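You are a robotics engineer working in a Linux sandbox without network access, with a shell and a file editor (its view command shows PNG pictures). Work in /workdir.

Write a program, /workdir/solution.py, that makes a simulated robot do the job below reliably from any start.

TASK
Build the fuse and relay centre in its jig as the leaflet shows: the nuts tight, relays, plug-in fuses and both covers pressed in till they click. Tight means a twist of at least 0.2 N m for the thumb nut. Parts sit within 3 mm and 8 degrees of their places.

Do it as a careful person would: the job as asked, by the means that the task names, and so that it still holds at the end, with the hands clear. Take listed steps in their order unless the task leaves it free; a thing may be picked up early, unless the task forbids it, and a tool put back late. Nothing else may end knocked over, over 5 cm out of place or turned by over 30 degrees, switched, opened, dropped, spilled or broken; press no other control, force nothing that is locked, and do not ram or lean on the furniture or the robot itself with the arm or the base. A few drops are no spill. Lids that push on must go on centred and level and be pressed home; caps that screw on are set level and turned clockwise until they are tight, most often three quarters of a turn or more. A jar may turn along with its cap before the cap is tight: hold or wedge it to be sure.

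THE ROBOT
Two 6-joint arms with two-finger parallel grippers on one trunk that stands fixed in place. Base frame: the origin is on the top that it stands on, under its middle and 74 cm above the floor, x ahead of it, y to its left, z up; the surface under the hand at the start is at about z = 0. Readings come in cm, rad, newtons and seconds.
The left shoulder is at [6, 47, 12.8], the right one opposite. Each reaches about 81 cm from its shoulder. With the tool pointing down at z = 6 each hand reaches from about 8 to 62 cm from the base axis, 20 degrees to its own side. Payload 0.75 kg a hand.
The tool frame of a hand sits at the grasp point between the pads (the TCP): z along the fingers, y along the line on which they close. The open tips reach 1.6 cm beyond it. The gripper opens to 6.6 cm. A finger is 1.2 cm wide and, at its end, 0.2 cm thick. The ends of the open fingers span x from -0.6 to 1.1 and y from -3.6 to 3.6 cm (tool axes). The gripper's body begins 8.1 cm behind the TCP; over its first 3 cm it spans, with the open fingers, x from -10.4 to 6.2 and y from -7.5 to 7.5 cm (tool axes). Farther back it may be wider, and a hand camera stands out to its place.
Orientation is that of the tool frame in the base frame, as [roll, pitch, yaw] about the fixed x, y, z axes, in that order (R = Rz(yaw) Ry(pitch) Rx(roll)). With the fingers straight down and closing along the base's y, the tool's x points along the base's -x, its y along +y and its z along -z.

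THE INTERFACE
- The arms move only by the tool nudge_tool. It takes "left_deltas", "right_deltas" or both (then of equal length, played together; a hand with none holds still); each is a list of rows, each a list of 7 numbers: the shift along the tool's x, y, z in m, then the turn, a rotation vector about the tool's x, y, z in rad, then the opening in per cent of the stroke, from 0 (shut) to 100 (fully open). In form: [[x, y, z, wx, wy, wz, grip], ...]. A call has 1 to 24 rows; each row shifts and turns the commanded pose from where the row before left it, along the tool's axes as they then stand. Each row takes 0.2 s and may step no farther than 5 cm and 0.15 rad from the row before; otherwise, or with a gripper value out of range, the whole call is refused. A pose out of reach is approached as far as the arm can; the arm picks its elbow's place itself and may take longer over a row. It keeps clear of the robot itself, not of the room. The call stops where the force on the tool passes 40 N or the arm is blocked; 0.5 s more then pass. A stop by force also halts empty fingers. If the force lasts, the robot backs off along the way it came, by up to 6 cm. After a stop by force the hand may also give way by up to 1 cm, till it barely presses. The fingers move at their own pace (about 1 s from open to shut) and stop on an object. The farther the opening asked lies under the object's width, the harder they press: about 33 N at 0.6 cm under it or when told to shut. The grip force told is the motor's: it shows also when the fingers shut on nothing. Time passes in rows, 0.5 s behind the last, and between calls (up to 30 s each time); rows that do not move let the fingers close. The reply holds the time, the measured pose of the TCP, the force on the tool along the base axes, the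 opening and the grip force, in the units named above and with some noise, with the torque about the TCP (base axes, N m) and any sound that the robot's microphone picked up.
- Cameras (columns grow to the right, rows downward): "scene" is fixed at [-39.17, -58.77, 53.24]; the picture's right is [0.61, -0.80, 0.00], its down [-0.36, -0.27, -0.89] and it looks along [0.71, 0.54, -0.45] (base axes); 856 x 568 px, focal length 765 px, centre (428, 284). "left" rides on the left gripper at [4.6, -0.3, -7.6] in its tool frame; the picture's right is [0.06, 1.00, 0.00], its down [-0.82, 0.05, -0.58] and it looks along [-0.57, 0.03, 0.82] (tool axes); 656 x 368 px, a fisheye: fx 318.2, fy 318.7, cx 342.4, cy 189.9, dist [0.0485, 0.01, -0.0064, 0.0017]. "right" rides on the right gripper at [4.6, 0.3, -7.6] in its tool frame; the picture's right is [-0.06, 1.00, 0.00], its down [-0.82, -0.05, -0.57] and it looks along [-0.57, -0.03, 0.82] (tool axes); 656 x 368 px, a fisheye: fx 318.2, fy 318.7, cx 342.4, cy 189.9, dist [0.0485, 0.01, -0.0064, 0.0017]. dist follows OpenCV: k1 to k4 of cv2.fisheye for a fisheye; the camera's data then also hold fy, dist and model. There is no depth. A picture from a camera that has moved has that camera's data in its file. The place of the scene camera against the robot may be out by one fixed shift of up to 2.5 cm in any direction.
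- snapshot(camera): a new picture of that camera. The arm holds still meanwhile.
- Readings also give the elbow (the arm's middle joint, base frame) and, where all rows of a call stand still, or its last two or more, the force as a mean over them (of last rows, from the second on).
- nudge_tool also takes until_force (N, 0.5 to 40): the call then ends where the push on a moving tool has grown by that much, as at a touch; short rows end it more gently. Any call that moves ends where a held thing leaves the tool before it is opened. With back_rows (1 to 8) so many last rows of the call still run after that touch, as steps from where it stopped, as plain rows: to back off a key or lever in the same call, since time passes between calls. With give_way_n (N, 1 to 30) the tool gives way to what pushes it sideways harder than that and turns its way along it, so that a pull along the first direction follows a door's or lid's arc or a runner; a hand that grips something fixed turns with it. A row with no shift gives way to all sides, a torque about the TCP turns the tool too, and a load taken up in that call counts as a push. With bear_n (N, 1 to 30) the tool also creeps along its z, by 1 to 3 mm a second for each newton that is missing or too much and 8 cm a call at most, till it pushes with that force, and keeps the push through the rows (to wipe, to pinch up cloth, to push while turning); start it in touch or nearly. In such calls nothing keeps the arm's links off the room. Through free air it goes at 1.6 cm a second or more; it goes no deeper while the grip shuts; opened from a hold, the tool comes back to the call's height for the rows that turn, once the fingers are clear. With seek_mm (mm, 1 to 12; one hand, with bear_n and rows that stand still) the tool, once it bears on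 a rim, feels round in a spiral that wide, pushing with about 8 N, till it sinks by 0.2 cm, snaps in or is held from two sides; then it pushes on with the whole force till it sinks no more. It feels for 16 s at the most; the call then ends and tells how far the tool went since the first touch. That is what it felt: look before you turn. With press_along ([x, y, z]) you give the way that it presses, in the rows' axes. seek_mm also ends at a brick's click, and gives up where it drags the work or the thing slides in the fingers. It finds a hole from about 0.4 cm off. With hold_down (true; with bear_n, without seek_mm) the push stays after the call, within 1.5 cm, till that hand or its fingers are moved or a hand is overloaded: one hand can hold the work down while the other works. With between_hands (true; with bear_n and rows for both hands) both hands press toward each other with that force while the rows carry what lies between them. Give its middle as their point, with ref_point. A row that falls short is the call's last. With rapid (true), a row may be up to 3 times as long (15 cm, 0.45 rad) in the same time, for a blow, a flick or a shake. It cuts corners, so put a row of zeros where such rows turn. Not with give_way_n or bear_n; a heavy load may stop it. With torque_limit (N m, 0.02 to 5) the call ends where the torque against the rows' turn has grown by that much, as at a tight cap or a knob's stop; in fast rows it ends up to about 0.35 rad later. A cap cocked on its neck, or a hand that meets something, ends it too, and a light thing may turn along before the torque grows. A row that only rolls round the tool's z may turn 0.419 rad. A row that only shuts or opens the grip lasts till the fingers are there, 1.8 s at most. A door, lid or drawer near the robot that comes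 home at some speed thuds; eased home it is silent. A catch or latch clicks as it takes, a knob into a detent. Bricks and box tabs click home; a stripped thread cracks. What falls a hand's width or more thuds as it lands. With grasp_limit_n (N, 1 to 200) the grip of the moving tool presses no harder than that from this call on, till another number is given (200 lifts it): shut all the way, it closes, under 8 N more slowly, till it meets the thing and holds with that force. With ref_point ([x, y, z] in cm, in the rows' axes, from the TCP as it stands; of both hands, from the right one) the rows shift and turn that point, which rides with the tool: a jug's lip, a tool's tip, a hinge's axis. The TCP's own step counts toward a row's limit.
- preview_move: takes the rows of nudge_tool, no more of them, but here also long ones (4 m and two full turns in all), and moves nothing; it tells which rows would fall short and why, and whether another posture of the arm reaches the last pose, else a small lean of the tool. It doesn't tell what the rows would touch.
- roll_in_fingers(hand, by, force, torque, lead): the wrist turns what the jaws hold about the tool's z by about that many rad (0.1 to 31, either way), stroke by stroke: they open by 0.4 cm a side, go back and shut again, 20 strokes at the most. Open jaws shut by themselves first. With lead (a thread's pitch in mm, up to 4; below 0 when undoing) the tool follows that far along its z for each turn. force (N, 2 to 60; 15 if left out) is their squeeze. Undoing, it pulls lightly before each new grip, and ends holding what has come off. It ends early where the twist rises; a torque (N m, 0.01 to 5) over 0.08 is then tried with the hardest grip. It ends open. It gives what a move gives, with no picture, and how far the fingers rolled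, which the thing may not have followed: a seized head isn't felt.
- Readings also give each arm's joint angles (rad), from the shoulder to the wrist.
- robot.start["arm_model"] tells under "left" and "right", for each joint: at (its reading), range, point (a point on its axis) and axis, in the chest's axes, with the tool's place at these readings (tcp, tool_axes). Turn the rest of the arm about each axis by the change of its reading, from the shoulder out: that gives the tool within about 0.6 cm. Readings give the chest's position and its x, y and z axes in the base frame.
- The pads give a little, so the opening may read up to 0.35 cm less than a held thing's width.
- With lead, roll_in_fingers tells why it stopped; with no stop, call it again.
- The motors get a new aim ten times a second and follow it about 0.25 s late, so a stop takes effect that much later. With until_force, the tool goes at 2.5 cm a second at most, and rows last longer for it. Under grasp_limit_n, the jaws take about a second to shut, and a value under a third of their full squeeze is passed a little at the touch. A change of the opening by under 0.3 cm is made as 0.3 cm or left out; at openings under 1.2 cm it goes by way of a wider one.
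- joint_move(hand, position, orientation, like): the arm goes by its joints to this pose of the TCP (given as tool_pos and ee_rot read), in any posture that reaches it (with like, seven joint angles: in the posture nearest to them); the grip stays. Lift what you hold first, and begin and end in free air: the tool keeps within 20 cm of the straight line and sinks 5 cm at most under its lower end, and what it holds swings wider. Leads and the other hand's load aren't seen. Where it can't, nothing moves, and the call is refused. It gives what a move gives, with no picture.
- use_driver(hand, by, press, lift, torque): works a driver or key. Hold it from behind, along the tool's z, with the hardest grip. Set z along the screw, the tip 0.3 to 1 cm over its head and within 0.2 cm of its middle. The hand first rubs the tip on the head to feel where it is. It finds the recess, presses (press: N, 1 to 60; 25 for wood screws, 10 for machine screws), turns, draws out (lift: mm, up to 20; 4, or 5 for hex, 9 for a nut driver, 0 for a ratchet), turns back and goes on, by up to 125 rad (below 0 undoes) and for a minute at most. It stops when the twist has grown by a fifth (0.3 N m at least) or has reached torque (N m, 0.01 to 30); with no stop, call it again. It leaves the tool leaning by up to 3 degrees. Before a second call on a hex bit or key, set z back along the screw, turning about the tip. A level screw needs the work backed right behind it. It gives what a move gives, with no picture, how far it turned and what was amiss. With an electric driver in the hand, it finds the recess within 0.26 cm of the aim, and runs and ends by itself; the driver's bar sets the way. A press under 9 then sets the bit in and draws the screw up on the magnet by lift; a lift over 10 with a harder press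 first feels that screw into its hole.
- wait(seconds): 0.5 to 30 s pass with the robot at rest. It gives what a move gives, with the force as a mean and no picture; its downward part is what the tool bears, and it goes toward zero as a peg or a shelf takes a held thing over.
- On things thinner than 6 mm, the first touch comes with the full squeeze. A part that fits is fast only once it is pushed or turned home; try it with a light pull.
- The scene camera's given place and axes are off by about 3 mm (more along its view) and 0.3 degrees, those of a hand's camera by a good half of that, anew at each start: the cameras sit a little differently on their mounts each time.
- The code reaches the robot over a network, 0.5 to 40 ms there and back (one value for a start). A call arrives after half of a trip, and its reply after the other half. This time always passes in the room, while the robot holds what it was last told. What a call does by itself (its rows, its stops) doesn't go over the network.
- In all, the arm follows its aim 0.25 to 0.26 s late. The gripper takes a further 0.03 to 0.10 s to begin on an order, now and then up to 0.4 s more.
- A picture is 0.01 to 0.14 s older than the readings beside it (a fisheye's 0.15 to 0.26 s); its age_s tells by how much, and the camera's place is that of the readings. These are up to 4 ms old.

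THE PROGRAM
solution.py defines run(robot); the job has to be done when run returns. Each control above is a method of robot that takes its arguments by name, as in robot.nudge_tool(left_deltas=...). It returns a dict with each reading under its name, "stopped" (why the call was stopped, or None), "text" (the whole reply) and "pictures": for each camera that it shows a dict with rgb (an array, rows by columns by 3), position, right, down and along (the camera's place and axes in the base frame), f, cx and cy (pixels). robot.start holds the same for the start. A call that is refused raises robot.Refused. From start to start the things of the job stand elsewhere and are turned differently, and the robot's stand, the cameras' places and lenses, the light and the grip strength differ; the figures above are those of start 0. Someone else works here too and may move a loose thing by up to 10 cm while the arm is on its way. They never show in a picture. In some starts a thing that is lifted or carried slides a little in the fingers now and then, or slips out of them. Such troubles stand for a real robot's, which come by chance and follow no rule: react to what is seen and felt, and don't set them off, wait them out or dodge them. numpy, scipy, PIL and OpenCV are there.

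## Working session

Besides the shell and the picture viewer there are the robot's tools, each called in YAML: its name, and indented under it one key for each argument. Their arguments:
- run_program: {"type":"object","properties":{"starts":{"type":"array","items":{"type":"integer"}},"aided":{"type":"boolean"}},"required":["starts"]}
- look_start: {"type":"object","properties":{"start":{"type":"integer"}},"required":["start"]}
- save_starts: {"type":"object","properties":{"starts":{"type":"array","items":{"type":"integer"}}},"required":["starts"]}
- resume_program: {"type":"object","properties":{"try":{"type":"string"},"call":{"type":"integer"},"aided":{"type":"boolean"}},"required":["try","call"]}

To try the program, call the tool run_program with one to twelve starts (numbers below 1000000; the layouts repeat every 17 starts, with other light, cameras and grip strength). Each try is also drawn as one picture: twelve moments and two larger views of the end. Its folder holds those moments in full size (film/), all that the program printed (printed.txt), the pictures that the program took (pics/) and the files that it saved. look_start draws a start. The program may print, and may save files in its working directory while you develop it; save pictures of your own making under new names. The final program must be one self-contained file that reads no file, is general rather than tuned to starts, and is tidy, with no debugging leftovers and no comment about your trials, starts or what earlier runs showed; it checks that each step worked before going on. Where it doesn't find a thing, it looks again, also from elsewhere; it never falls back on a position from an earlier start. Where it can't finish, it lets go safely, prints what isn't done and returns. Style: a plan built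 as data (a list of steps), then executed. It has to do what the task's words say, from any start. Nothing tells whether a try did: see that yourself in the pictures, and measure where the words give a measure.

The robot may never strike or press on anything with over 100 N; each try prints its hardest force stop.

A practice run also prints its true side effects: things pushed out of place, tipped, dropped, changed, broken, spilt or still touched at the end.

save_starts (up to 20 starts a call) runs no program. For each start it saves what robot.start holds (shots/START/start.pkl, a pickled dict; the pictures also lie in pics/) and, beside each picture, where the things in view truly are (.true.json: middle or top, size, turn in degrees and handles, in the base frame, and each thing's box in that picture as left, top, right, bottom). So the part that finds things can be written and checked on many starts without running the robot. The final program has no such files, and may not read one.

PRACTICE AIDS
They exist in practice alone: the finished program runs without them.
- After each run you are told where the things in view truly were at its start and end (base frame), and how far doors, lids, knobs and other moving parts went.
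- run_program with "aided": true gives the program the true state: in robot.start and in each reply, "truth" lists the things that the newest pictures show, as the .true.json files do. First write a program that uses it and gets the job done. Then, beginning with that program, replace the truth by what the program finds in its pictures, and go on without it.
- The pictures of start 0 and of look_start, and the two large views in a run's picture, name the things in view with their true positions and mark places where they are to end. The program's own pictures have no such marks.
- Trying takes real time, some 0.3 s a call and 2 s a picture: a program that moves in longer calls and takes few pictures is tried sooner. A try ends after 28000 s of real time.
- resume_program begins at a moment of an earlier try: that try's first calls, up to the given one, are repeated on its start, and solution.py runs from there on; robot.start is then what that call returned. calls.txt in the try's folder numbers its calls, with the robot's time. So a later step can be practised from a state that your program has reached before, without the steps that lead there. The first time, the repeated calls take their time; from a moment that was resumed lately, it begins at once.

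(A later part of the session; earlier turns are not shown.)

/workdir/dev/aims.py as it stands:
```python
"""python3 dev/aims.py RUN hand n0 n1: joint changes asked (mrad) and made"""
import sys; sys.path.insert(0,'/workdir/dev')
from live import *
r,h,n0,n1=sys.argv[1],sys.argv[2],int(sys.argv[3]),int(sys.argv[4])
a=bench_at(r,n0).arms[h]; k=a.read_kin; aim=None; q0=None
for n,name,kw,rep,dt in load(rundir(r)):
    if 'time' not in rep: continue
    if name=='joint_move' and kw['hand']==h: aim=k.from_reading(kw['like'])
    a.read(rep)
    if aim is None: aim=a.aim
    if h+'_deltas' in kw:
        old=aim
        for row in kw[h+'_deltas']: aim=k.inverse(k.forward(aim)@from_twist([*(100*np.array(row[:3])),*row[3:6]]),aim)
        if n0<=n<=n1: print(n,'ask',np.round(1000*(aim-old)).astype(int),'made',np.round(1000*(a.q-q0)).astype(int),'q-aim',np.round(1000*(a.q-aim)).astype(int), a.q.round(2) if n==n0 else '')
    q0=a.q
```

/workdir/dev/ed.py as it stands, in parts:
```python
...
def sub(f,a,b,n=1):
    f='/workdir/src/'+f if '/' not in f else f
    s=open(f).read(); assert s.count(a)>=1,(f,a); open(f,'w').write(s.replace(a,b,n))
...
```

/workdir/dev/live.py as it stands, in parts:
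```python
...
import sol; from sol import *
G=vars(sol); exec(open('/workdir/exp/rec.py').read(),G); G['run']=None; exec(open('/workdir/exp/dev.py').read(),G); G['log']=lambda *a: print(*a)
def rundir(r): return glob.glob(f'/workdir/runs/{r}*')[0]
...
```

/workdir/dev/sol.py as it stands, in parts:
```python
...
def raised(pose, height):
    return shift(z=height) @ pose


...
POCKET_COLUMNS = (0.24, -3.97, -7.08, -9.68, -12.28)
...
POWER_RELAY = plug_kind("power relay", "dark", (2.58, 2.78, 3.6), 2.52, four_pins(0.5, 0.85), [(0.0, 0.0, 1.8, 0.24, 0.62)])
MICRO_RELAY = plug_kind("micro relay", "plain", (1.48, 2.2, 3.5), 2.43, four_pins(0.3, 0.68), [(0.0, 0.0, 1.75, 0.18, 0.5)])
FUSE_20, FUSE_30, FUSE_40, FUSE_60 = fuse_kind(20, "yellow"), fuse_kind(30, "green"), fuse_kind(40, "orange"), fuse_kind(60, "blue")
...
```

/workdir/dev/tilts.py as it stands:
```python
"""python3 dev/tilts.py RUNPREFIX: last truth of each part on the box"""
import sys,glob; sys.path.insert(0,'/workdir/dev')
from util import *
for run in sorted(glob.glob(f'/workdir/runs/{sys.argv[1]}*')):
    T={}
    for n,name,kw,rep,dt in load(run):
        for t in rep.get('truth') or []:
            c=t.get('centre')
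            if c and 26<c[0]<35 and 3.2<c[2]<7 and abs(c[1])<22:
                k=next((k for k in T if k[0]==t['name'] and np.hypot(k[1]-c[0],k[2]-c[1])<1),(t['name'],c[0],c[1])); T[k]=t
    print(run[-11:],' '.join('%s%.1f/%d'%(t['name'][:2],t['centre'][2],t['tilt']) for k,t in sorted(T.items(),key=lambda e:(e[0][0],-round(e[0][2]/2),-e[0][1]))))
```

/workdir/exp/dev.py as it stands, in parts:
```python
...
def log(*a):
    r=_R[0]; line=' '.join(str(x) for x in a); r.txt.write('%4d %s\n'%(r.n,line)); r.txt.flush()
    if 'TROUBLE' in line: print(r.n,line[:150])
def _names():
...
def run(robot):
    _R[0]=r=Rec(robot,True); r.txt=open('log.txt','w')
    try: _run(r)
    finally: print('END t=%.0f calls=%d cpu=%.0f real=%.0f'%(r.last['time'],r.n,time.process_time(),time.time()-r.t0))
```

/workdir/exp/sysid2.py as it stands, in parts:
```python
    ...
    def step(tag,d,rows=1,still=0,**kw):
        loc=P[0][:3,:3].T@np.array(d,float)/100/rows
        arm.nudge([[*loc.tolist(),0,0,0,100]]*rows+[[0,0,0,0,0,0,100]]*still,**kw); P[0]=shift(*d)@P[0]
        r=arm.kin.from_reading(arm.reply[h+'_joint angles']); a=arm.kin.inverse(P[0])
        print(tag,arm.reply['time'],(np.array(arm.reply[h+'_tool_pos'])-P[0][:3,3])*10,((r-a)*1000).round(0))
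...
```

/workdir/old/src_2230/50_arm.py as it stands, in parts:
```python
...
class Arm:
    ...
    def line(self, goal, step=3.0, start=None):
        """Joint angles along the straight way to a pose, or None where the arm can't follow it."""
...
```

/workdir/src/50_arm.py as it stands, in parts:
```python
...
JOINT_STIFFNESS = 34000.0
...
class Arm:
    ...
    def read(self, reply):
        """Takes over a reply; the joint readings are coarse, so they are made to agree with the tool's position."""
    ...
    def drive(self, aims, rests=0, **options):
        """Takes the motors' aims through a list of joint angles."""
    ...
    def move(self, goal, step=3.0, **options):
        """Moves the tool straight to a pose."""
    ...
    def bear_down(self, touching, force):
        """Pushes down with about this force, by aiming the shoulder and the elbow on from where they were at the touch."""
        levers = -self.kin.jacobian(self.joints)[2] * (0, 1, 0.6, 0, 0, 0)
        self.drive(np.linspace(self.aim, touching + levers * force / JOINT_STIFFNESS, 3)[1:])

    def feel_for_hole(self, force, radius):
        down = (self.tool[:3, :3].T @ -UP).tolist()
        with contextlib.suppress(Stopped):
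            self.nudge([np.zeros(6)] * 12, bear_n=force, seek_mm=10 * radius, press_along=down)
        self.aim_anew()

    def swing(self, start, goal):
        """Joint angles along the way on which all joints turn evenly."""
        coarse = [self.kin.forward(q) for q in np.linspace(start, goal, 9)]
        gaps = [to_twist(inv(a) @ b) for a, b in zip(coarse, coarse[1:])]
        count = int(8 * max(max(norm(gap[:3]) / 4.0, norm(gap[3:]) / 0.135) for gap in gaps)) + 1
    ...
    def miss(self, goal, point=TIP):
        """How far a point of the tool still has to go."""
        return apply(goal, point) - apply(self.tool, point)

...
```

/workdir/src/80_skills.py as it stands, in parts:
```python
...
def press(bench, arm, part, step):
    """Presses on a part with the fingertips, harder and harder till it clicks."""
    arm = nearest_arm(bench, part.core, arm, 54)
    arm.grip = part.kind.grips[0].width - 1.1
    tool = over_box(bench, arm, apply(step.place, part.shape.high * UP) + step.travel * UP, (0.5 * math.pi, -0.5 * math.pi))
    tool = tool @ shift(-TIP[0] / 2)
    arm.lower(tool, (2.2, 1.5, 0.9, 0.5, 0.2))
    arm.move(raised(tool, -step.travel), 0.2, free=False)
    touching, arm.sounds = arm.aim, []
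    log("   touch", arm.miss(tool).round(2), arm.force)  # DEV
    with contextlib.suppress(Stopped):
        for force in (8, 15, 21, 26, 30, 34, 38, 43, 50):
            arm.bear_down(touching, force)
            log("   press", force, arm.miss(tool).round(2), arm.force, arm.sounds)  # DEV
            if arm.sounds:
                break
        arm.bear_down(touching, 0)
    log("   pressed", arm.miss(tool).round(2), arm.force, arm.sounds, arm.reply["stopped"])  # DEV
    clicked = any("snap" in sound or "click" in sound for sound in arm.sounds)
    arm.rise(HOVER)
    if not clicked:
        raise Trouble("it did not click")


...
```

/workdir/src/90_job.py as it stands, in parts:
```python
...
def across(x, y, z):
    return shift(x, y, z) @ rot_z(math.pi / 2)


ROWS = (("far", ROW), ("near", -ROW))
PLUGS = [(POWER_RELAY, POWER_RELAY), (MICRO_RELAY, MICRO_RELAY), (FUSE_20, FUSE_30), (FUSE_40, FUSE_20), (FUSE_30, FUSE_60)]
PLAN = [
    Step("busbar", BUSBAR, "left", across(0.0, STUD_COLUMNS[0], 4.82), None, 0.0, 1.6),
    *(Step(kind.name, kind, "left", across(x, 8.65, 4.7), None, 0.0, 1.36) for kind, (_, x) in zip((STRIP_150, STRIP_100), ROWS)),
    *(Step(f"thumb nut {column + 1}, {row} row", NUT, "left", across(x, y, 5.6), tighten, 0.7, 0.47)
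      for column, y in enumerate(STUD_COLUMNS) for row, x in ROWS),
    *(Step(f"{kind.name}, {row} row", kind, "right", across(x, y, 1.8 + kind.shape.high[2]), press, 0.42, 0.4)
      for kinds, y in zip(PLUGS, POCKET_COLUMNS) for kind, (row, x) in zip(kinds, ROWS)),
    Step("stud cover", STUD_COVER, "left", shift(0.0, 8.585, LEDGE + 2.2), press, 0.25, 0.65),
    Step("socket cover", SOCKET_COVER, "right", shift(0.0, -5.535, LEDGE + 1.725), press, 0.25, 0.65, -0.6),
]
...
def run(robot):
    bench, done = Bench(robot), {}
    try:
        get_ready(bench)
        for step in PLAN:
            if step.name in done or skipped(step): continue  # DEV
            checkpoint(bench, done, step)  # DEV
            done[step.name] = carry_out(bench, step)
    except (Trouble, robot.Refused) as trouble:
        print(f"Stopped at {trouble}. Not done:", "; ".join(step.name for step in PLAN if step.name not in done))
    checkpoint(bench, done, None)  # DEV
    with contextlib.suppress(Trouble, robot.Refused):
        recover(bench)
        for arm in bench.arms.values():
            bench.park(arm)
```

```bash
cd /workdir; python3 dev/tilts.py 033; grep -E "CKPT|over its|entered|felt|seated|measure|press|TROUBLE|touch" runs/033_start0/log.txt | cut -c1-130
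```

```text
/033_start0 mi3.7/0 mi3.6/0 po3.7/5 po3.7/2
 237 CKPT micro relay, far row t=388 cpu=0 real=1
 297    over its place [-0.01  0.01 -0.23] [ 0.5 -0.  -0. ]
 301    entered [-0.12 -0.08 -0.21] [ 0.1 -5.3  7.9]
 303    felt [-0.13 -0.16  0.04] [ 2.  -0.4  2.1] None
 303    seated [-0.13 -0.16  0.04] [ 2.  -0.4  2.1]
 308    measure micro relay, far row [ 0.08 -0.13  0.64] angle 0.5 score 0.77 seen 46
 318    touch [ 0.07 -0.13 -0.21] [ 2.5  7.1 17.6]
 319    press 8 [ 0.08 -0.13 -0.21] [-2.7 -1.9 15.7] []
 320    press 15 [ 0.09 -0.13 -0.21] [-1.1  1.  22.8] []
 321    press 21 [ 0.09 -0.12 -0.2 ] [-4.9 -5.4 21.2] []
 322    press 26 [ 0.11 -0.11 -0.19] [-0.1  3.  28.5] []
 323    press 30 [ 0.11 -0.09 -0.17] [-0.2  2.8 28.8] []
 324    press 34 [ 0.12 -0.09 -0.15] [ 0.8  5.4 32.9] []
 325    press 38 [ 0.13 -0.09 -0.13] [-3.4 -0.6 34.7] []
 326    press 43 [ 0.14 -0.09 -0.12] [-6.9 -5.8 34.6] []
 327    pressed [ 0.11 -0.08  0.31] [0.7 0.2 2.8] ['heard: snap'] stopped in row 2 (right hand): the force on the tool passed its 
 330 CKPT micro relay, near row t=525 cpu=5 real=199
 386    over its place [-0.06 -0.   -0.43] [ 0.3 -0.2  0.3]
 390    entered [-0.03 -0.05 -0.39] [-0.5 -5.2  9.6]
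 392    felt [ 0.05  0.03 -0.23] [-0.7  3.   0.8] None
 392    seated [ 0.05  0.03 -0.23] [-0.7  3.   0.8]
 397    measure micro relay, near row [-0.02 -0.16  0.67] angle 2.6 score 0.78 seen 45
 407    touch [-0.13 -0.14 -0.25] [ 3.6  6.6 13.6]
 408    press 8 [-0.17 -0.18 -0.19] [ 0.8  4.  17.5] []
 409    press 15 [-0.17 -0.17 -0.18] [ 0.9  4.  21.2] []
 410    press 21 [-0.16 -0.15 -0.16] [ 2.8  7.4 28.8] []
 411    press 26 [-0.15 -0.14 -0.1 ] [ 2.7  5.  21. ] []
 412    press 30 [-0.13 -0.13  0.23] [ 2.7  6.1 27.3] ['heard: snap']
 413    pressed [-0.14 -0.15  0.25] [2.5 3.7 8. ] ['heard: snap'] None
 415 CKPT stud cover t=633 cpu=9 real=357
 446    over its place [ 0.05 -0.09 -0.32] [-0.4  0.1  0.1]
 450    entered [ 0.04  0.05 -0.16] [ 1.6 -0.7  0.6]
 451    seated [-0.01  0.06 -0.01] [0.4 2.4 6.5]
 456    measure stud cover [-0.02  0.04  0.25] angle 0.6 score 0.54 seen 136
 465    touch [-0.11  0.07 -0.12] [ 1.2 -2.4 13.7]
 466    press 8 [-0.12  0.06 -0.12] [ 1.  -1.9 18.5] []
 467    press 15 [-0.12  0.06 -0.12] [ 0.  -0.4 18.4] []
 468    press 21 [-0.14  0.01 -0.1 ] [ 1.9 -2.6 21.1] []
 469    press 26 [-0.09  0.02 -0.02] [ 0.1 -0.8 25.3] ['heard: snap']
 470    pressed [-0.08  0.03 -0.02] [-1.8  0.8  6. ] ['heard: snap'] None
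 472 CKPT socket cover t=693 cpu=10 real=438
 502    over its place [-0.05  0.02 -0.38] [0.5 0.1 0.2]
 506    entered [ 0.01 -0.01 -0.01] [ 6.5 10.9 -0.7]
 507    seated [ 0.02 -0.01  0.04] [-0.6 -0.1  6.9]
 512    measure socket cover [-0.01 -0.01  0.16] angle 0.7 score 0.47 seen 158
 521    touch [-0.1  -0.04 -0.09] [5.2 9.3 3.7]
 522    press 8 [-0.1  -0.04 -0.09] [3.3 6.3 4.4] []
 523    press 15 [-0.1  -0.04 -0.09] [5.  8.7 8.9] []
 524    press 21 [-0.09 -0.03 -0.09] [ 2.4  6.4 10. ] []
 525    press 26 [-0.08 -0.02 -0.09] [ 3.6  7.2 14.2] []
 526    press 30 [-0.06  0.02 -0.1 ] [ 1.2  0.3 10.8] []
 527    press 34 [-0.05  0.02 -0.1 ] [-0.6 -1.2 12.5] []
 528    press 38 [-0.04  0.03 -0.09] [ 3.2  7.  22. ] []
 529    press 43 [-0.04  0.03 -0.1 ] [ 0.4  0.1 19.4] []
 530    press 50 [-0.04  0.04 -0.1 ] [ 0.6  0.7 25. ] []
 531    pressed [-0.03  0.08 -0.11] [-1.6 -3.7 -3.5] [] None
 532   TROUBLE socket cover it did not click
 536    measure socket cover [-0.   -0.05  0.16] angle 0.5 score 0.52 seen 167
 545    touch [-0.07 -0.11 -0.11] [ 0.7  2.5 11.4]
 546    press 8 [-0.07 -0.12 -0.11] [-1.4 -0.2 15.4] []
 547    press 15 [-0.08 -0.12 -0.11] [-2.4 -6.6 15.7] []
 548    press 21 [-0.07 -0.11 -0.1 ] [ 1.6  3.8 26.8] []
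 549    press 26 [-0.07 -0.08 -0.02] [ 1.6  1.7 27.2] ['heard: snap']
 550    pressed [-0.08 -0.09 -0.01] [-6.1 -8.8  3.5] ['heard: snap'] None
 552 CKPT end t=773 cpu=12 real=556
```

```bash
cd /workdir; export OMP_NUM_THREADS=1; python3 - <<'EOF'
import sys; sys.path.insert(0,'dev')
from ed import *
s=open('src/80_skills.py').read()
a=s.index('    with contextlib.suppress(Stopped):\n        for force in'); b=s.index('    log("   pressed"')
s=s[:a]+'''    with contextlib.suppress(Stopped):
        force = 0
        while not arm.sounds and force < 80:
            force += 7 if arm.force[2] < 30 else min(15 + 8 * part.troubles, 35)
            arm.bear_down(touching, force)
            log("   press", force, arm.miss(tool).round(2), arm.force, arm.sounds)  # DEV
        arm.bear_down(touching, 0)
'''+s[b:]
open('src/80_skills.py','w').write(s)
sub('80_skills.py','''    if not clicked:
''','''    if not clicked:
        part.troubles += 1
''')
sub('80_skills.py','''    arm.move(raised(tool, -step.travel), 0.2, free=False)
''','''    arm.move(raised(tool, -0.35), 0.2, free=False)
''')
sub('50_arm.py',"self.drive(np.linspace(self.aim, touching + levers * force / JOINT_STIFFNESS, 3)[1:])","self.drive([touching + levers * force / JOINT_STIFFNESS], rests=1)")
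sub('90_job.py',"across(x, y, 1.8 + kind.shape.high[2]), press, 0.42, 0.4)","across(x, y, z), press, 0.5, 0.35)")
sub('90_job.py',"for kinds, y in zip(PLUGS, POCKET_COLUMNS) for","for (z, *kinds), y in zip(PLUGS, POCKET_COLUMNS) for")
sub('90_job.py',"PLUGS = [(POWER_RELAY, POWER_RELAY), (MICRO_RELAY, MICRO_RELAY), (FUSE_20, FUSE_30), (FUSE_40, FUSE_20), (FUSE_30, FUSE_60)]",
'''# For each column of pockets: the height of a plug's middle when it is home, and what goes into the far and the near row.
PLUGS = [(3.68, POWER_RELAY, POWER_RELAY), (3.68, MICRO_RELAY, MICRO_RELAY),
         (3.45, FUSE_20, FUSE_30), (3.45, FUSE_40, FUSE_20), (3.45, FUSE_30, FUSE_60)]''')
sub('90_job.py',"LEDGE + 2.2), press, 0.25, 0.65)","LEDGE + 2.35), press, 0.12, 0.65)")
sub('90_job.py',"LEDGE + 1.725), press, 0.25, 0.65, -0.6)","LEDGE + 1.85), press, 0.12, 0.65, -0.6)")
sub('exp/dev.py',"    if 'TROUBLE' in line: print(r.n,line[:150])","    if 'TROUBLE' in line: r.nt=r.__dict__.get('nt',0)+1")
sub('exp/dev.py',"print('END t=%.0f calls=%d cpu=%.0f real=%.0f'%(","print('END troubles',r.__dict__.get('nt',0),'t=%.0f calls=%d cpu=%.0f real=%.0f'%(")
sub('90_job.py','''        print(f"Stopped at {trouble}. Not done:"''','''        log("STOPPED", trouble); print("STOPPED", trouble); done = {step.name: None for step in PLAN} | done  # DEV
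        print(f"Stopped at {trouble}. Not done:"''')
EOF
python3 dev/build.py exp/rec.py exp/dev.py; timeout 200 python3 tmp/smoke.py 031_start0 326 2>&1 | tail -3; df -h /workdir | tail -1; du -sh runs
```

```text
2308 lines
wait
END troubles 0 t=514 calls=326 cpu=0 real=0
/dev/vda        252G  3.2G   78G   4% /
1.7G	runs
```

```bash
cd /workdir && ls && wc -l src/*.py solution.py
```

```text
data
dev
exp
old
pics
runs
shots
solution.py
src
start0
tmp
   165 src/10_geom.py
    99 src/20_view.py
   298 src/30_shapes.py
   103 src/40_things.py
   112 src/45_kinds.py
   215 src/50_arm.py
    93 src/60_calib.py
    54 src/62_find.py
    80 src/63_spot.py
    86 src/65_recognise.py
    93 src/70_bench.py
    50 src/72_startup.py
   146 src/74_stock.py
   180 src/75_plan.py
   256 src/80_skills.py
   173 src/90_job.py
  2308 solution.py
  4511 total
```

```bash
cd /workdir && cat src/90_job.py
```

```text
# ---------------------------------------------------------------- the job

NUT_TWIST = 0.2

# One part: where it ends in the box's frame, what finishes it and how far down that takes it, how far above
# where it is let go it first meets the box, and how far to the left it comes down so as to pass its neighbour.
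Step = namedtuple("Step", "name kind hand place finish travel entry aside", defaults=[0.0])


def across(x, y, z):
    return shift(x, y, z) @ rot_z(math.pi / 2)


ROWS = (("far", ROW), ("near", -ROW))
# For each column of pockets: the height of a plug's middle when it is home, and what goes into the far and the near row.
PLUGS = [(3.68, POWER_RELAY, POWER_RELAY), (3.68, MICRO_RELAY, MICRO_RELAY),
         (3.45, FUSE_20, FUSE_30), (3.45, FUSE_40, FUSE_20), (3.45, FUSE_30, FUSE_60)]
PLAN = [
    Step("busbar", BUSBAR, "left", across(0.0, STUD_COLUMNS[0], 4.82), None, 0.0, 1.6),
    *(Step(kind.name, kind, "left", across(x, 8.65, 4.7), None, 0.0, 1.36) for kind, (_, x) in zip((STRIP_150, STRIP_100), ROWS)),
    *(Step(f"thumb nut {column + 1}, {row} row", NUT, "left", across(x, y, 5.6), tighten, 0.7, 0.47)
      for column, y in enumerate(STUD_COLUMNS) for row, x in ROWS),
    *(Step(f"{kind.name}, {row} row", kind, "right", across(x, y, z), press, 0.5, 0.35)
      for (z, *kinds), y in zip(PLUGS, POCKET_COLUMNS) for kind, (row, x) in zip(kinds, ROWS)),
    Step("stud cover", STUD_COVER, "left", shift(0.0, 8.585, LEDGE + 2.35), press, 0.12, 0.65),
    Step("socket cover", SOCKET_COVER, "right", shift(0.0, -5.535, LEDGE + 1.85), press, 0.12, 0.65, -0.6),
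]
NEEDED = Counter(step.kind for step in PLAN)


def locate(bench, arm, kind):
    """A loose part of a kind, seen from close by; what is not where it was is looked for nearby, then everywhere."""
    surveys = 0
    while bench.loose(kind) or surveys < 2:
        if not bench.loose(kind):
            bench.false_spots = [] if surveys else bench.false_spots
            survey(bench)
            surveys += 1
            continue
        part = min(bench.loose(kind), key=lambda part: (not part.known, part.troubles, norm(part.core - arm.kin.shoulder)))
        if part.known or examine(bench, arm, part):
            return part
        bench.parts.remove(part)
        bench.false_spots.append((kind, part.core))
        search(bench, arm, kind, part.core)
    raise Trouble("it was not found")


def shift_about(bench, arm, part, roll):
    """Tips a part that lies on its edge over, or else pushes it into the open; tells whether that could be done."""
    arm, things = nearest_arm(bench, part.core, arm), bench.things(part)
    if roll:
        ways = [-1.5 * unit(part.pose[:3, 2] * (1, 1, 0))] if abs(part.pose[2, 2]) < 0.5 else []
    else:
        ways = [] if best_takes(bench, arm, part, things) else ways_out(bench, arm, part, things)
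    planned = plan_push(bench, arm, part, ways, things, part.core[2] + 0.2 if roll else max(0.3, part.core[2] - 0.8))
    log("  push", part.kind.name, planned and planned[1].round(1))  # DEV
    if planned:
        push(bench, part, *planned)
    return bool(planned)


def make_room(bench, arm, part, goal):
    """Lays aside the loose part that lies nearest to a part or to its goal."""
    others = [other for other in bench.parts if other is not part and not other.fitted]
    for other in sorted(others, key=lambda other: other.bodies.distance(np.array([part.core, goal[:3, 3]])).min())[:3]:
        if examine(bench, arm, other):
            mover, things = nearest_arm(bench, other.core, arm), bench.things(other)
            move = lay_aside(bench, mover, other.kind, best_takes(bench, mover, other, things), things)
            if move:
                pick(bench, other, move.take)
                return set_down(bench, move.put)
    raise Trouble("there is no way to take it")


def fetch(bench, step):
    """Gets a part into the hand that fits it; gives the hold by which it goes in."""
    arm, goal = bench.arms[step.hand], raised(bench.box.pose @ step.place, step.travel)
    for _ in range(6):
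        part = locate(bench, arm, step.kind)
        move = plan_move(bench, part, goal, arm, bench.things(part))
        if (move is None or move.cost > NO_BETTER) and shift_about(bench, arm, part, move is not None):
            continue
        if move is None:
            make_room(bench, arm, part, goal)
            continue
        log("  move", move.final, move.take.arm.hand, "cost %.2f" % move.cost, "tilts %.0f %.0f" % tuple(angle_between(h.tool[:3, 2], -UP) / DEG for h in move[1:3]), "width", move.take.grip.width, move.put.tool[:3, 3].round(1))  # DEV
        pick(bench, part, move.take)
        if move.final:
            return move.put
        set_down(bench, move.put)
        part.known &= move.cost < TURNED_OVER
    raise Trouble("there is no way to take it")


def recover(bench):
    """Brings both hands into free air, empty."""
    reply = bench.robot.wait(seconds=0.5)
    for arm in bench.arms.values():
        arm.read(reply)
        if arm.held and not still_holds(arm):
            arm.held.pose, arm.held = shift(*arm.tool[:2, 3], 1.0), None
        if not arm.held and arm.opening > arm.grip + 0.3:
            arm.set_grip(min(FULL_OPENING, arm.opening + 0.8))
        if arm.tool[2, 3] < 12:
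            arm.rise(HOVER)
        if arm.held:
            move = lay_aside(bench, arm, arm.held.kind, {arm.hold.grip: arm.hold}, bench.things())
            if move is None:
                raise Trouble("there is no place to lay it down")
            set_down(bench, move.put)


def sits_right(bench, views, part, step, height):
    gap, angle, score = measure(bench, views, part, step)
    return score > 0.6 * part.kind.clear_score and norm(gap[:2]) < 0.35 and -0.3 < gap[2] < height + 0.3 and angle < 12 * DEG


def check(bench, arm, part, step, height):
    """Whether a part sits in its place, at most so high; a picture that says no is checked from elsewhere."""
    arm.set_grip(FULL_OPENING)
    views = [arm.look()]
    while not sits_right(bench, views, part, step, height):
        if len(views) == 3:
            return False
        views.append(look_closely(bench, arm, part.core, 12 + 2 * part.shape.radius, views, part))
    return True


def carry_out(bench, step):
    arm, part, reason = bench.arms[step.hand], None, None
    for _ in range(10):
        try:
            if reason:
                recover(bench)
            if part is None or not part.fitted:
                put = fetch(bench, step)
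                part = arm.held
                seat(bench, step, put)
            part.fitted = check(bench, arm, part, step, step.travel)
            if not part.fitted:
                raise Trouble("it does not sit in its place")
            if step.finish:
                step.finish(bench, arm, part, step)
            return part
        except (Trouble, bench.robot.Refused) as trouble:
            reason = trouble
            log("  TROUBLE", step.name, trouble)  # DEV
    raise Trouble(f"{step.name}: {reason}")


def get_ready(bench):
    if bench.box: return  # DEV
    unfold(bench)
    survey(bench, calibrate_arms(bench))


def run(robot):
    bench, done = Bench(robot), {}
    try:
        get_ready(bench)
        for step in PLAN:
            if step.name in done or skipped(step): continue  # DEV
            checkpoint(bench, done, step)  # DEV
            done[step.name] = carry_out(bench, step)
    except (Trouble, robot.Refused) as trouble:
        log("STOPPED", trouble); print("STOPPED", trouble); done = {step.name: None for step in PLAN} | done  # DEV
        print(f"Stopped at {trouble}. Not done:", "; ".join(step.name for step in PLAN if step.name not in done))
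    checkpoint(bench, done, None)  # DEV
    with contextlib.suppress(Trouble, robot.Refused):
        recover(bench)
        for arm in bench.arms.values():
            bench.park(arm)
```

```bash
cd /workdir && cat src/80_skills.py
```

```text
# ---------------------------------------------------------------- taking and putting

def squeezed(in_hand, grip, core):
    """A part's pose in the hand once the pads have squared and centred it."""
    axis, middle = in_hand[:3, :3] @ grip.pose[:3, 1], apply(in_hand, core)
    turn = unit(np.cross(axis, (0, 1, 0))) * angle_between(axis, (0, 1, 0))
    return from_twist([middle[0], 0.0, middle[2], *turn]) @ shift(*-middle) @ in_hand


def glance(bench, arm, part, pose):
    """Fits a part, whose pose is nearly known, in one picture from where the hand stands."""
    spread = (0.25, 0.25, 0.08, 0.02, 0.02, 0.06)
    view, hiders = arm.look(), bench.hiders(apply(pose, part.kind.core), part)
    fits = [refit([view], part.kind, pose, hiders, spread, lengths) for lengths in ((0.8, 0.5, 0.3, 0.15, 0.08), (0.3, 0.15, 0.08))]
    return max(fits, key=lambda fit: fit.score)


def come_down(bench, part, take):
    """Brings the fingers down to a part, by a last look at it; gives the tool's pose there."""
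    arm, hover = take.arm, raised(take.tool, HOVER)
    wide = min(FULL_OPENING, max(5.0, take.opening + 2.0))
    arm.grip = wide if bench.room(arm, arm.reach(hover), wide, bench.things())[0] > 0.2 else take.opening
    bench.travel(arm, hover)
    seen, part.known = glance(bench, arm, part, take.pose), False
    log("   last look %.2f (was %.2f) seen %.0f" % (seen.score, part.score, seen.seen), (seen.pose - take.pose)[:3, 3].round(2))  # DEV
    if seen.score > part.kind.faint_score:
        part.pose = seen.pose
    elif part.lost_at is not None and norm(part.core - part.lost_at) < 0.5:
        part.pose = take.pose
    else:
        part.lost_at = part.core
        raise Trouble("it is no longer where it was")
    tool = part.pose @ inv(take.pose) @ take.tool
    arm.set_grip(take.opening)
    arm.lower(tool, (2.2, 1.5, 0.9))
    arm.lower(tool, (0.4, 0.0), free=False)
    log("   at grip", arm.miss(tool).round(2), arm.force)  # DEV
    if norm(arm.miss(tool)) > 0.6:
        raise Trouble("the fingers did not get down to it")
    return tool


def push(bench, part, hold, way):
    """Pushes a part over the table with the shut fingertips."""
    arm, tool = hold.arm, shift(*way) @ come_down(bench, part, hold)
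    arm.move(shift(*0.3 * unit(way)) @ tool, 0.7, free=False)
    log("   pushed", arm.miss(tool).round(2), arm.force)  # DEV
    arm.move(shift(*-0.3 * unit(way)) @ arm.tool, free=False)
    arm.rise(HOVER)
    part.pose = shift(*way) @ part.pose


def pick(bench, part, take):
    """Takes a part and lifts it."""
    arm, tool = take.arm, come_down(bench, part, take)
    arm.set_grip(max(0.0, take.grip.width - 1.0))
    log("   shut", arm.opening, take.grip.width, arm.miss(tool).round(2))  # DEV
    if not -0.45 < arm.opening - take.grip.width < 0.3:
        arm.set_grip(take.opening)
        raise Trouble("the fingers missed it")
    arm.held, arm.hold, arm.in_hand = part, take, squeezed(inv(arm.tool) @ part.pose, take.grip, part.kind.core)
    arm.rise(HOVER)
    if not see_in_hand(arm, arm.look(), part.shape):
        raise Trouble("it does not lie in the fingers as planned")


def still_holds(arm):
    return arm.opening > arm.hold.grip.width - 0.5


def see_in_hand(arm, view, shape):
    """Finds where the held part lies between the fingers, where it may have slid."""
    kind, pose = arm.held.kind, view.tool @ arm.in_hand
    if not still_holds(arm):
        raise Trouble("it slipped out of the fingers")
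    frame = view.tool @ shift(*apply(arm.in_hand, kind.core))

    def fitted(slide):
        start = frame @ slide @ inv(frame) @ pose
        return fit_shape([view], shape, start, frame, (0.2, 0.05, 0.15, 0.01, 0.06, 0.015), (10, 6, 4, 3))

    fit = fitted(np.eye(4))
    if fit.score < kind.clear_score:
        slides = [shift(x, 0.0, z) @ rot_y(turn) for x in (-0.4, 0.0, 0.4) for z in (0.0, 0.5) for turn in (-0.25, 0.0, 0.25)]
        other = max(map(fitted, slides), key=lambda fit: fit.score * fit.seen)
        fit = other if other.score * other.seen > 1.2 * fit.score * fit.seen else fit
    log("   in hand %.2f seen %.0f" % (fit.score, fit.seen), to_twist(inv(frame) @ fit.pose @ inv(pose) @ frame).round(3))  # DEV
    if fit.score > 0.5 * kind.clear_score:
        arm.in_hand = inv(view.tool) @ fit.pose
    return fit.score > 0.5 * kind.clear_score


def let_go(arm, opening):
    part, arm.held = arm.held, None
    part.pose = arm.tool @ arm.in_hand
    arm.set_grip(opening)
    arm.rise(HOVER)


def set_down(bench, put):
    """Lays the held part on the table and sees whether it stayed as it was laid."""
    arm, part = put.arm, put.arm.held
    bench.travel(arm, raised(put.tool, HOVER))
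    see_in_hand(arm, arm.look(), part.shape)
    tool = put.pose @ inv(arm.in_hand)
    tool = raised(tool, max(0.0, 0.08 - apply(tool, hand_points(arm.opening))[:, 2].min()))
    arm.lower(tool, (1.6, 0.8))
    arm.lower(tool, (0.3, 0.0), free=False)
    log("   put down", arm.miss(tool).round(2), arm.force)  # DEV
    let_go(arm, put.opening + 0.8)
    arm.set_grip(FULL_OPENING)
    seen = glance(bench, arm, part, make_pose(put.pose, (*part.pose[:2, 3], put.pose[2, 3])))
    log("   lies %.2f" % seen.score)  # DEV
    part.pose, part.score, part.known = seen.pose, seen.score, seen.score > part.kind.clear_score


# ---------------------------------------------------------------- fitting parts to the box

def see_box(bench, view, *hiders):
    """The box's pose as one picture has it."""
    hiders = [*hiders, *(part.bodies for part in bench.parts if part.fitted and part.shape.opaque)]
    fit = fit_box(view, bench.box.pose, hiders=hiders)
    if fit.score < 0.45:
        fit = max(fit, fit_box(view, bench.box.pose, True, hiders), key=lambda fit: fit.score)
    log("   box %.2f seen %.0f" % (fit.score, fit.seen), to_twist(inv(bench.box.pose) @ fit.pose).round(3))  # DEV
    return fit.pose if fit.score > 0.3 else bench.box.pose


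def aim_at_box(bench, arm, place):
    """From a picture with the part in the hand: the tool's pose that brings the part to a place in the box."""
    view = arm.look()
    if not see_in_hand(arm, view, arm.held.kind.on_box):
        raise Trouble("it does not lie in the fingers as planned")
    held = Thing(arm.held.shape, view.tool @ arm.in_hand)
    goal = see_box(bench, view, *[held.bodies] * held.shape.opaque) @ place @ inv(arm.in_hand)
    q = arm.kin.inverse(goal)
    if q is None or clearance(bench.things(), apply(bench.box.pose @ place @ inv(arm.in_hand), hand_points(arm.opening))) < -0.1:
        raise Trouble("it has slid too far in the fingers")
    return goal


def seat(bench, step, put):
    """Lowers the held part into its place and lets go of it."""
    arm, part = put.arm, put.arm.held
    place = inv(bench.box.pose) @ put.pose
    aside = shift(*bench.box.pose[:3, 1] * step.aside)
    bench.travel(arm, aside @ raised(put.tool, step.entry + 4.0))
    goal = aim_at_box(bench, arm, place)
    foot = apply(arm.in_hand, part.shape.low * UP)
    arm.lower(aside @ goal, step.entry + np.array([2.6, 1.6]))
    arm.lower(goal, step.entry + np.array([1.1, 0.7, 0.4]))
    for _ in range(3):
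        goal = aim_at_box(bench, arm, place)
        log("   over its place", arm.miss(raised(goal, step.entry), foot).round(2), (to_twist(goal @ inv(arm.tool))[3:] / DEG).round(1))  # DEV
        if norm(arm.miss(goal, foot)[:2]) < 0.2:
            break
        arm.lower(goal, step.entry + np.array([1.5, 0.9, 0.4]))
    arm.lower(goal, step.entry + np.array([0.15, -0.1, -0.35, -0.6]), free=False)
    left = -arm.miss(goal, foot)[2]
    log("   entered", arm.miss(goal, foot).round(2), arm.force)  # DEV
    if left > step.entry - 0.3:
        arm.feel_for_hole(6.0, 0.3)
        log("   felt", arm.miss(goal, foot).round(2), arm.force, arm.reply["stopped"])  # DEV
        if -arm.miss(goal, foot)[2] > max(step.entry - 0.2, left - 0.15):
            raise Trouble("it does not go in")
    else:
        arm.lower(goal, [height for height in (0.5, 0.0, -0.25) if height < step.entry - 0.7], free=False)
    log("   seated", arm.miss(goal, foot).round(2), arm.force)  # DEV
    part.fitted = True
    let_go(arm, put.opening)
    part.pose = bench.box.pose @ step.place


def over_box(bench, arm, point, yaws):
    """Brings the fingers upright over a point of the box; gives the tool's pose with its middle line's tip on that point."""
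    tools = [tool_down(point, yaw) @ shift(z=-TIP[2]) for yaw in yaws]
    reached = [(tool, arm.reach(bench.box.pose @ tool)) for tool in tools]
    costs = [arm.effort(q) - min(0.0, bench.room(arm, q, arm.grip, bench.fixtures)[0]) if q is not None else 99.0 for _, q in reached]
    tool = tools[int(np.argmin(costs))]
    bench.travel(arm, raised(bench.box.pose @ tool, HOVER))
    return see_box(bench, arm.look()) @ tool


def press(bench, arm, part, step):
    """Presses on a part with the fingertips, harder and harder till it clicks."""
    arm = nearest_arm(bench, part.core, arm, 54)
    arm.grip = part.kind.grips[0].width - 1.1
    tool = over_box(bench, arm, apply(step.place, part.shape.high * UP) + step.travel * UP, (0.5 * math.pi, -0.5 * math.pi))
    tool = tool @ shift(-TIP[0] / 2)
    arm.lower(tool, (2.2, 1.5, 0.9, 0.5, 0.2))
    arm.move(raised(tool, -0.35), 0.2, free=False)
    touching, arm.sounds = arm.aim, []
    log("   touch", arm.miss(tool).round(2), arm.force)  # DEV
    with contextlib.suppress(Stopped):
        force = 0
        while not arm.sounds and force < 80:
            force += 7 if arm.force[2] < 30 else min(15 + 8 * part.troubles, 35)
            arm.bear_down(touching, force)
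            log("   press", force, arm.miss(tool).round(2), arm.force, arm.sounds)  # DEV
        arm.bear_down(touching, 0)
    log("   pressed", arm.miss(tool).round(2), arm.force, arm.sounds, arm.reply["stopped"])  # DEV
    clicked = any("snap" in sound or "click" in sound for sound in arm.sounds)
    arm.rise(HOVER)
    if not clicked:
        part.troubles += 1
        raise Trouble("it did not click")


def tighten(bench, arm, part, step):
    """Turns a nut down by strokes of the wrist, and then on till it takes the twist asked for."""
    arm.grip = 3.5
    stud = step.place[:3, 3]
    toward = heading(apply(bench.box.pose, stud) - arm.kin.shoulder) - heading(bench.box.pose[:, 0])
    tool = over_box(bench, arm, stud + (step.travel + 0.15) * UP, [toward])
    arm.lower(tool, (2.2, 1.5, 0.9, 0.4, 0.0))
    log("   at nut", arm.miss(tool).round(2), arm.force, arm.q[5].round(2))  # DEV
    for stroke in range(16):
        arm.roll(-2.3 - arm.aim[5])
        if stroke % 3 == 0:
            arm.hang(tool[:3, 3] - min(0.06 * stroke, 0.5) * UP)
        arm.set_grip(1.6)
        if arm.opening < 2.1:
            raise Trouble("the nut is not on its stud")
        try:
            arm.roll(4.6, torque_limit=0.3)
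        except Stopped as stop:
            log("   stop", stroke, (tool - arm.tool)[:3, 3].round(2), arm.force, arm.torque, stop)  # DEV
            if "torque" not in str(stop):
                raise
            break
        log("   stroke", stroke, (tool - arm.tool)[:3, 3].round(2), arm.force, arm.torque[2], arm.opening)  # DEV
        arm.set_grip(3.5)
    twists = []
    while len(twists) < 8 and sum(twist > 1.7 * NUT_TWIST for twist in twists) < 2:
        arm.roll(0.06)
        twists.append(arm.torque[2])
    log("   twists", np.array(twists))  # DEV
    arm.set_grip(3.5)
    arm.rise(HOVER)
    if max(twists) < 1.4 * NUT_TWIST:
        raise Trouble("the nut is not tight")


def measure(bench, views, part, step):
    """How a part sits against its place: its shift, the angle that it is off by, and how well it was seen."""
    goal = bench.box.pose @ step.place
    hiders, anchored = bench.hiders(goal[:3, 3], part), [copy.copy(view) for view in views]
    for view in anchored:
        view.pose = bench.box.pose @ inv(see_box(bench, view)) @ view.pose
    spread, reaches = (0.15, 0.15, 0.25, 0.05, 0.05, 0.05), reaches_for(views, goal[:3, 3], (0.35, 0.2, 0.12, 0.08))
    starts = [raised(goal, height) for height in {0.0, step.travel}]
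    fit = max((fit_shape(anchored, part.kind.on_box, start, shift(*start[:3, 3]), spread, reaches, hiders) for start in starts),
              key=lambda fit: fit.score)
    gap = (fit.pose - goal)[:3, 3]
    log("   measure", step.name, gap.round(2), "angle %.1f score %.2f seen %.0f" % (turn_between(part.kind, fit.pose, goal) / DEG, fit.score, fit.seen))  # DEV
    return gap, turn_between(part.kind, fit.pose, goal), fit.score
```

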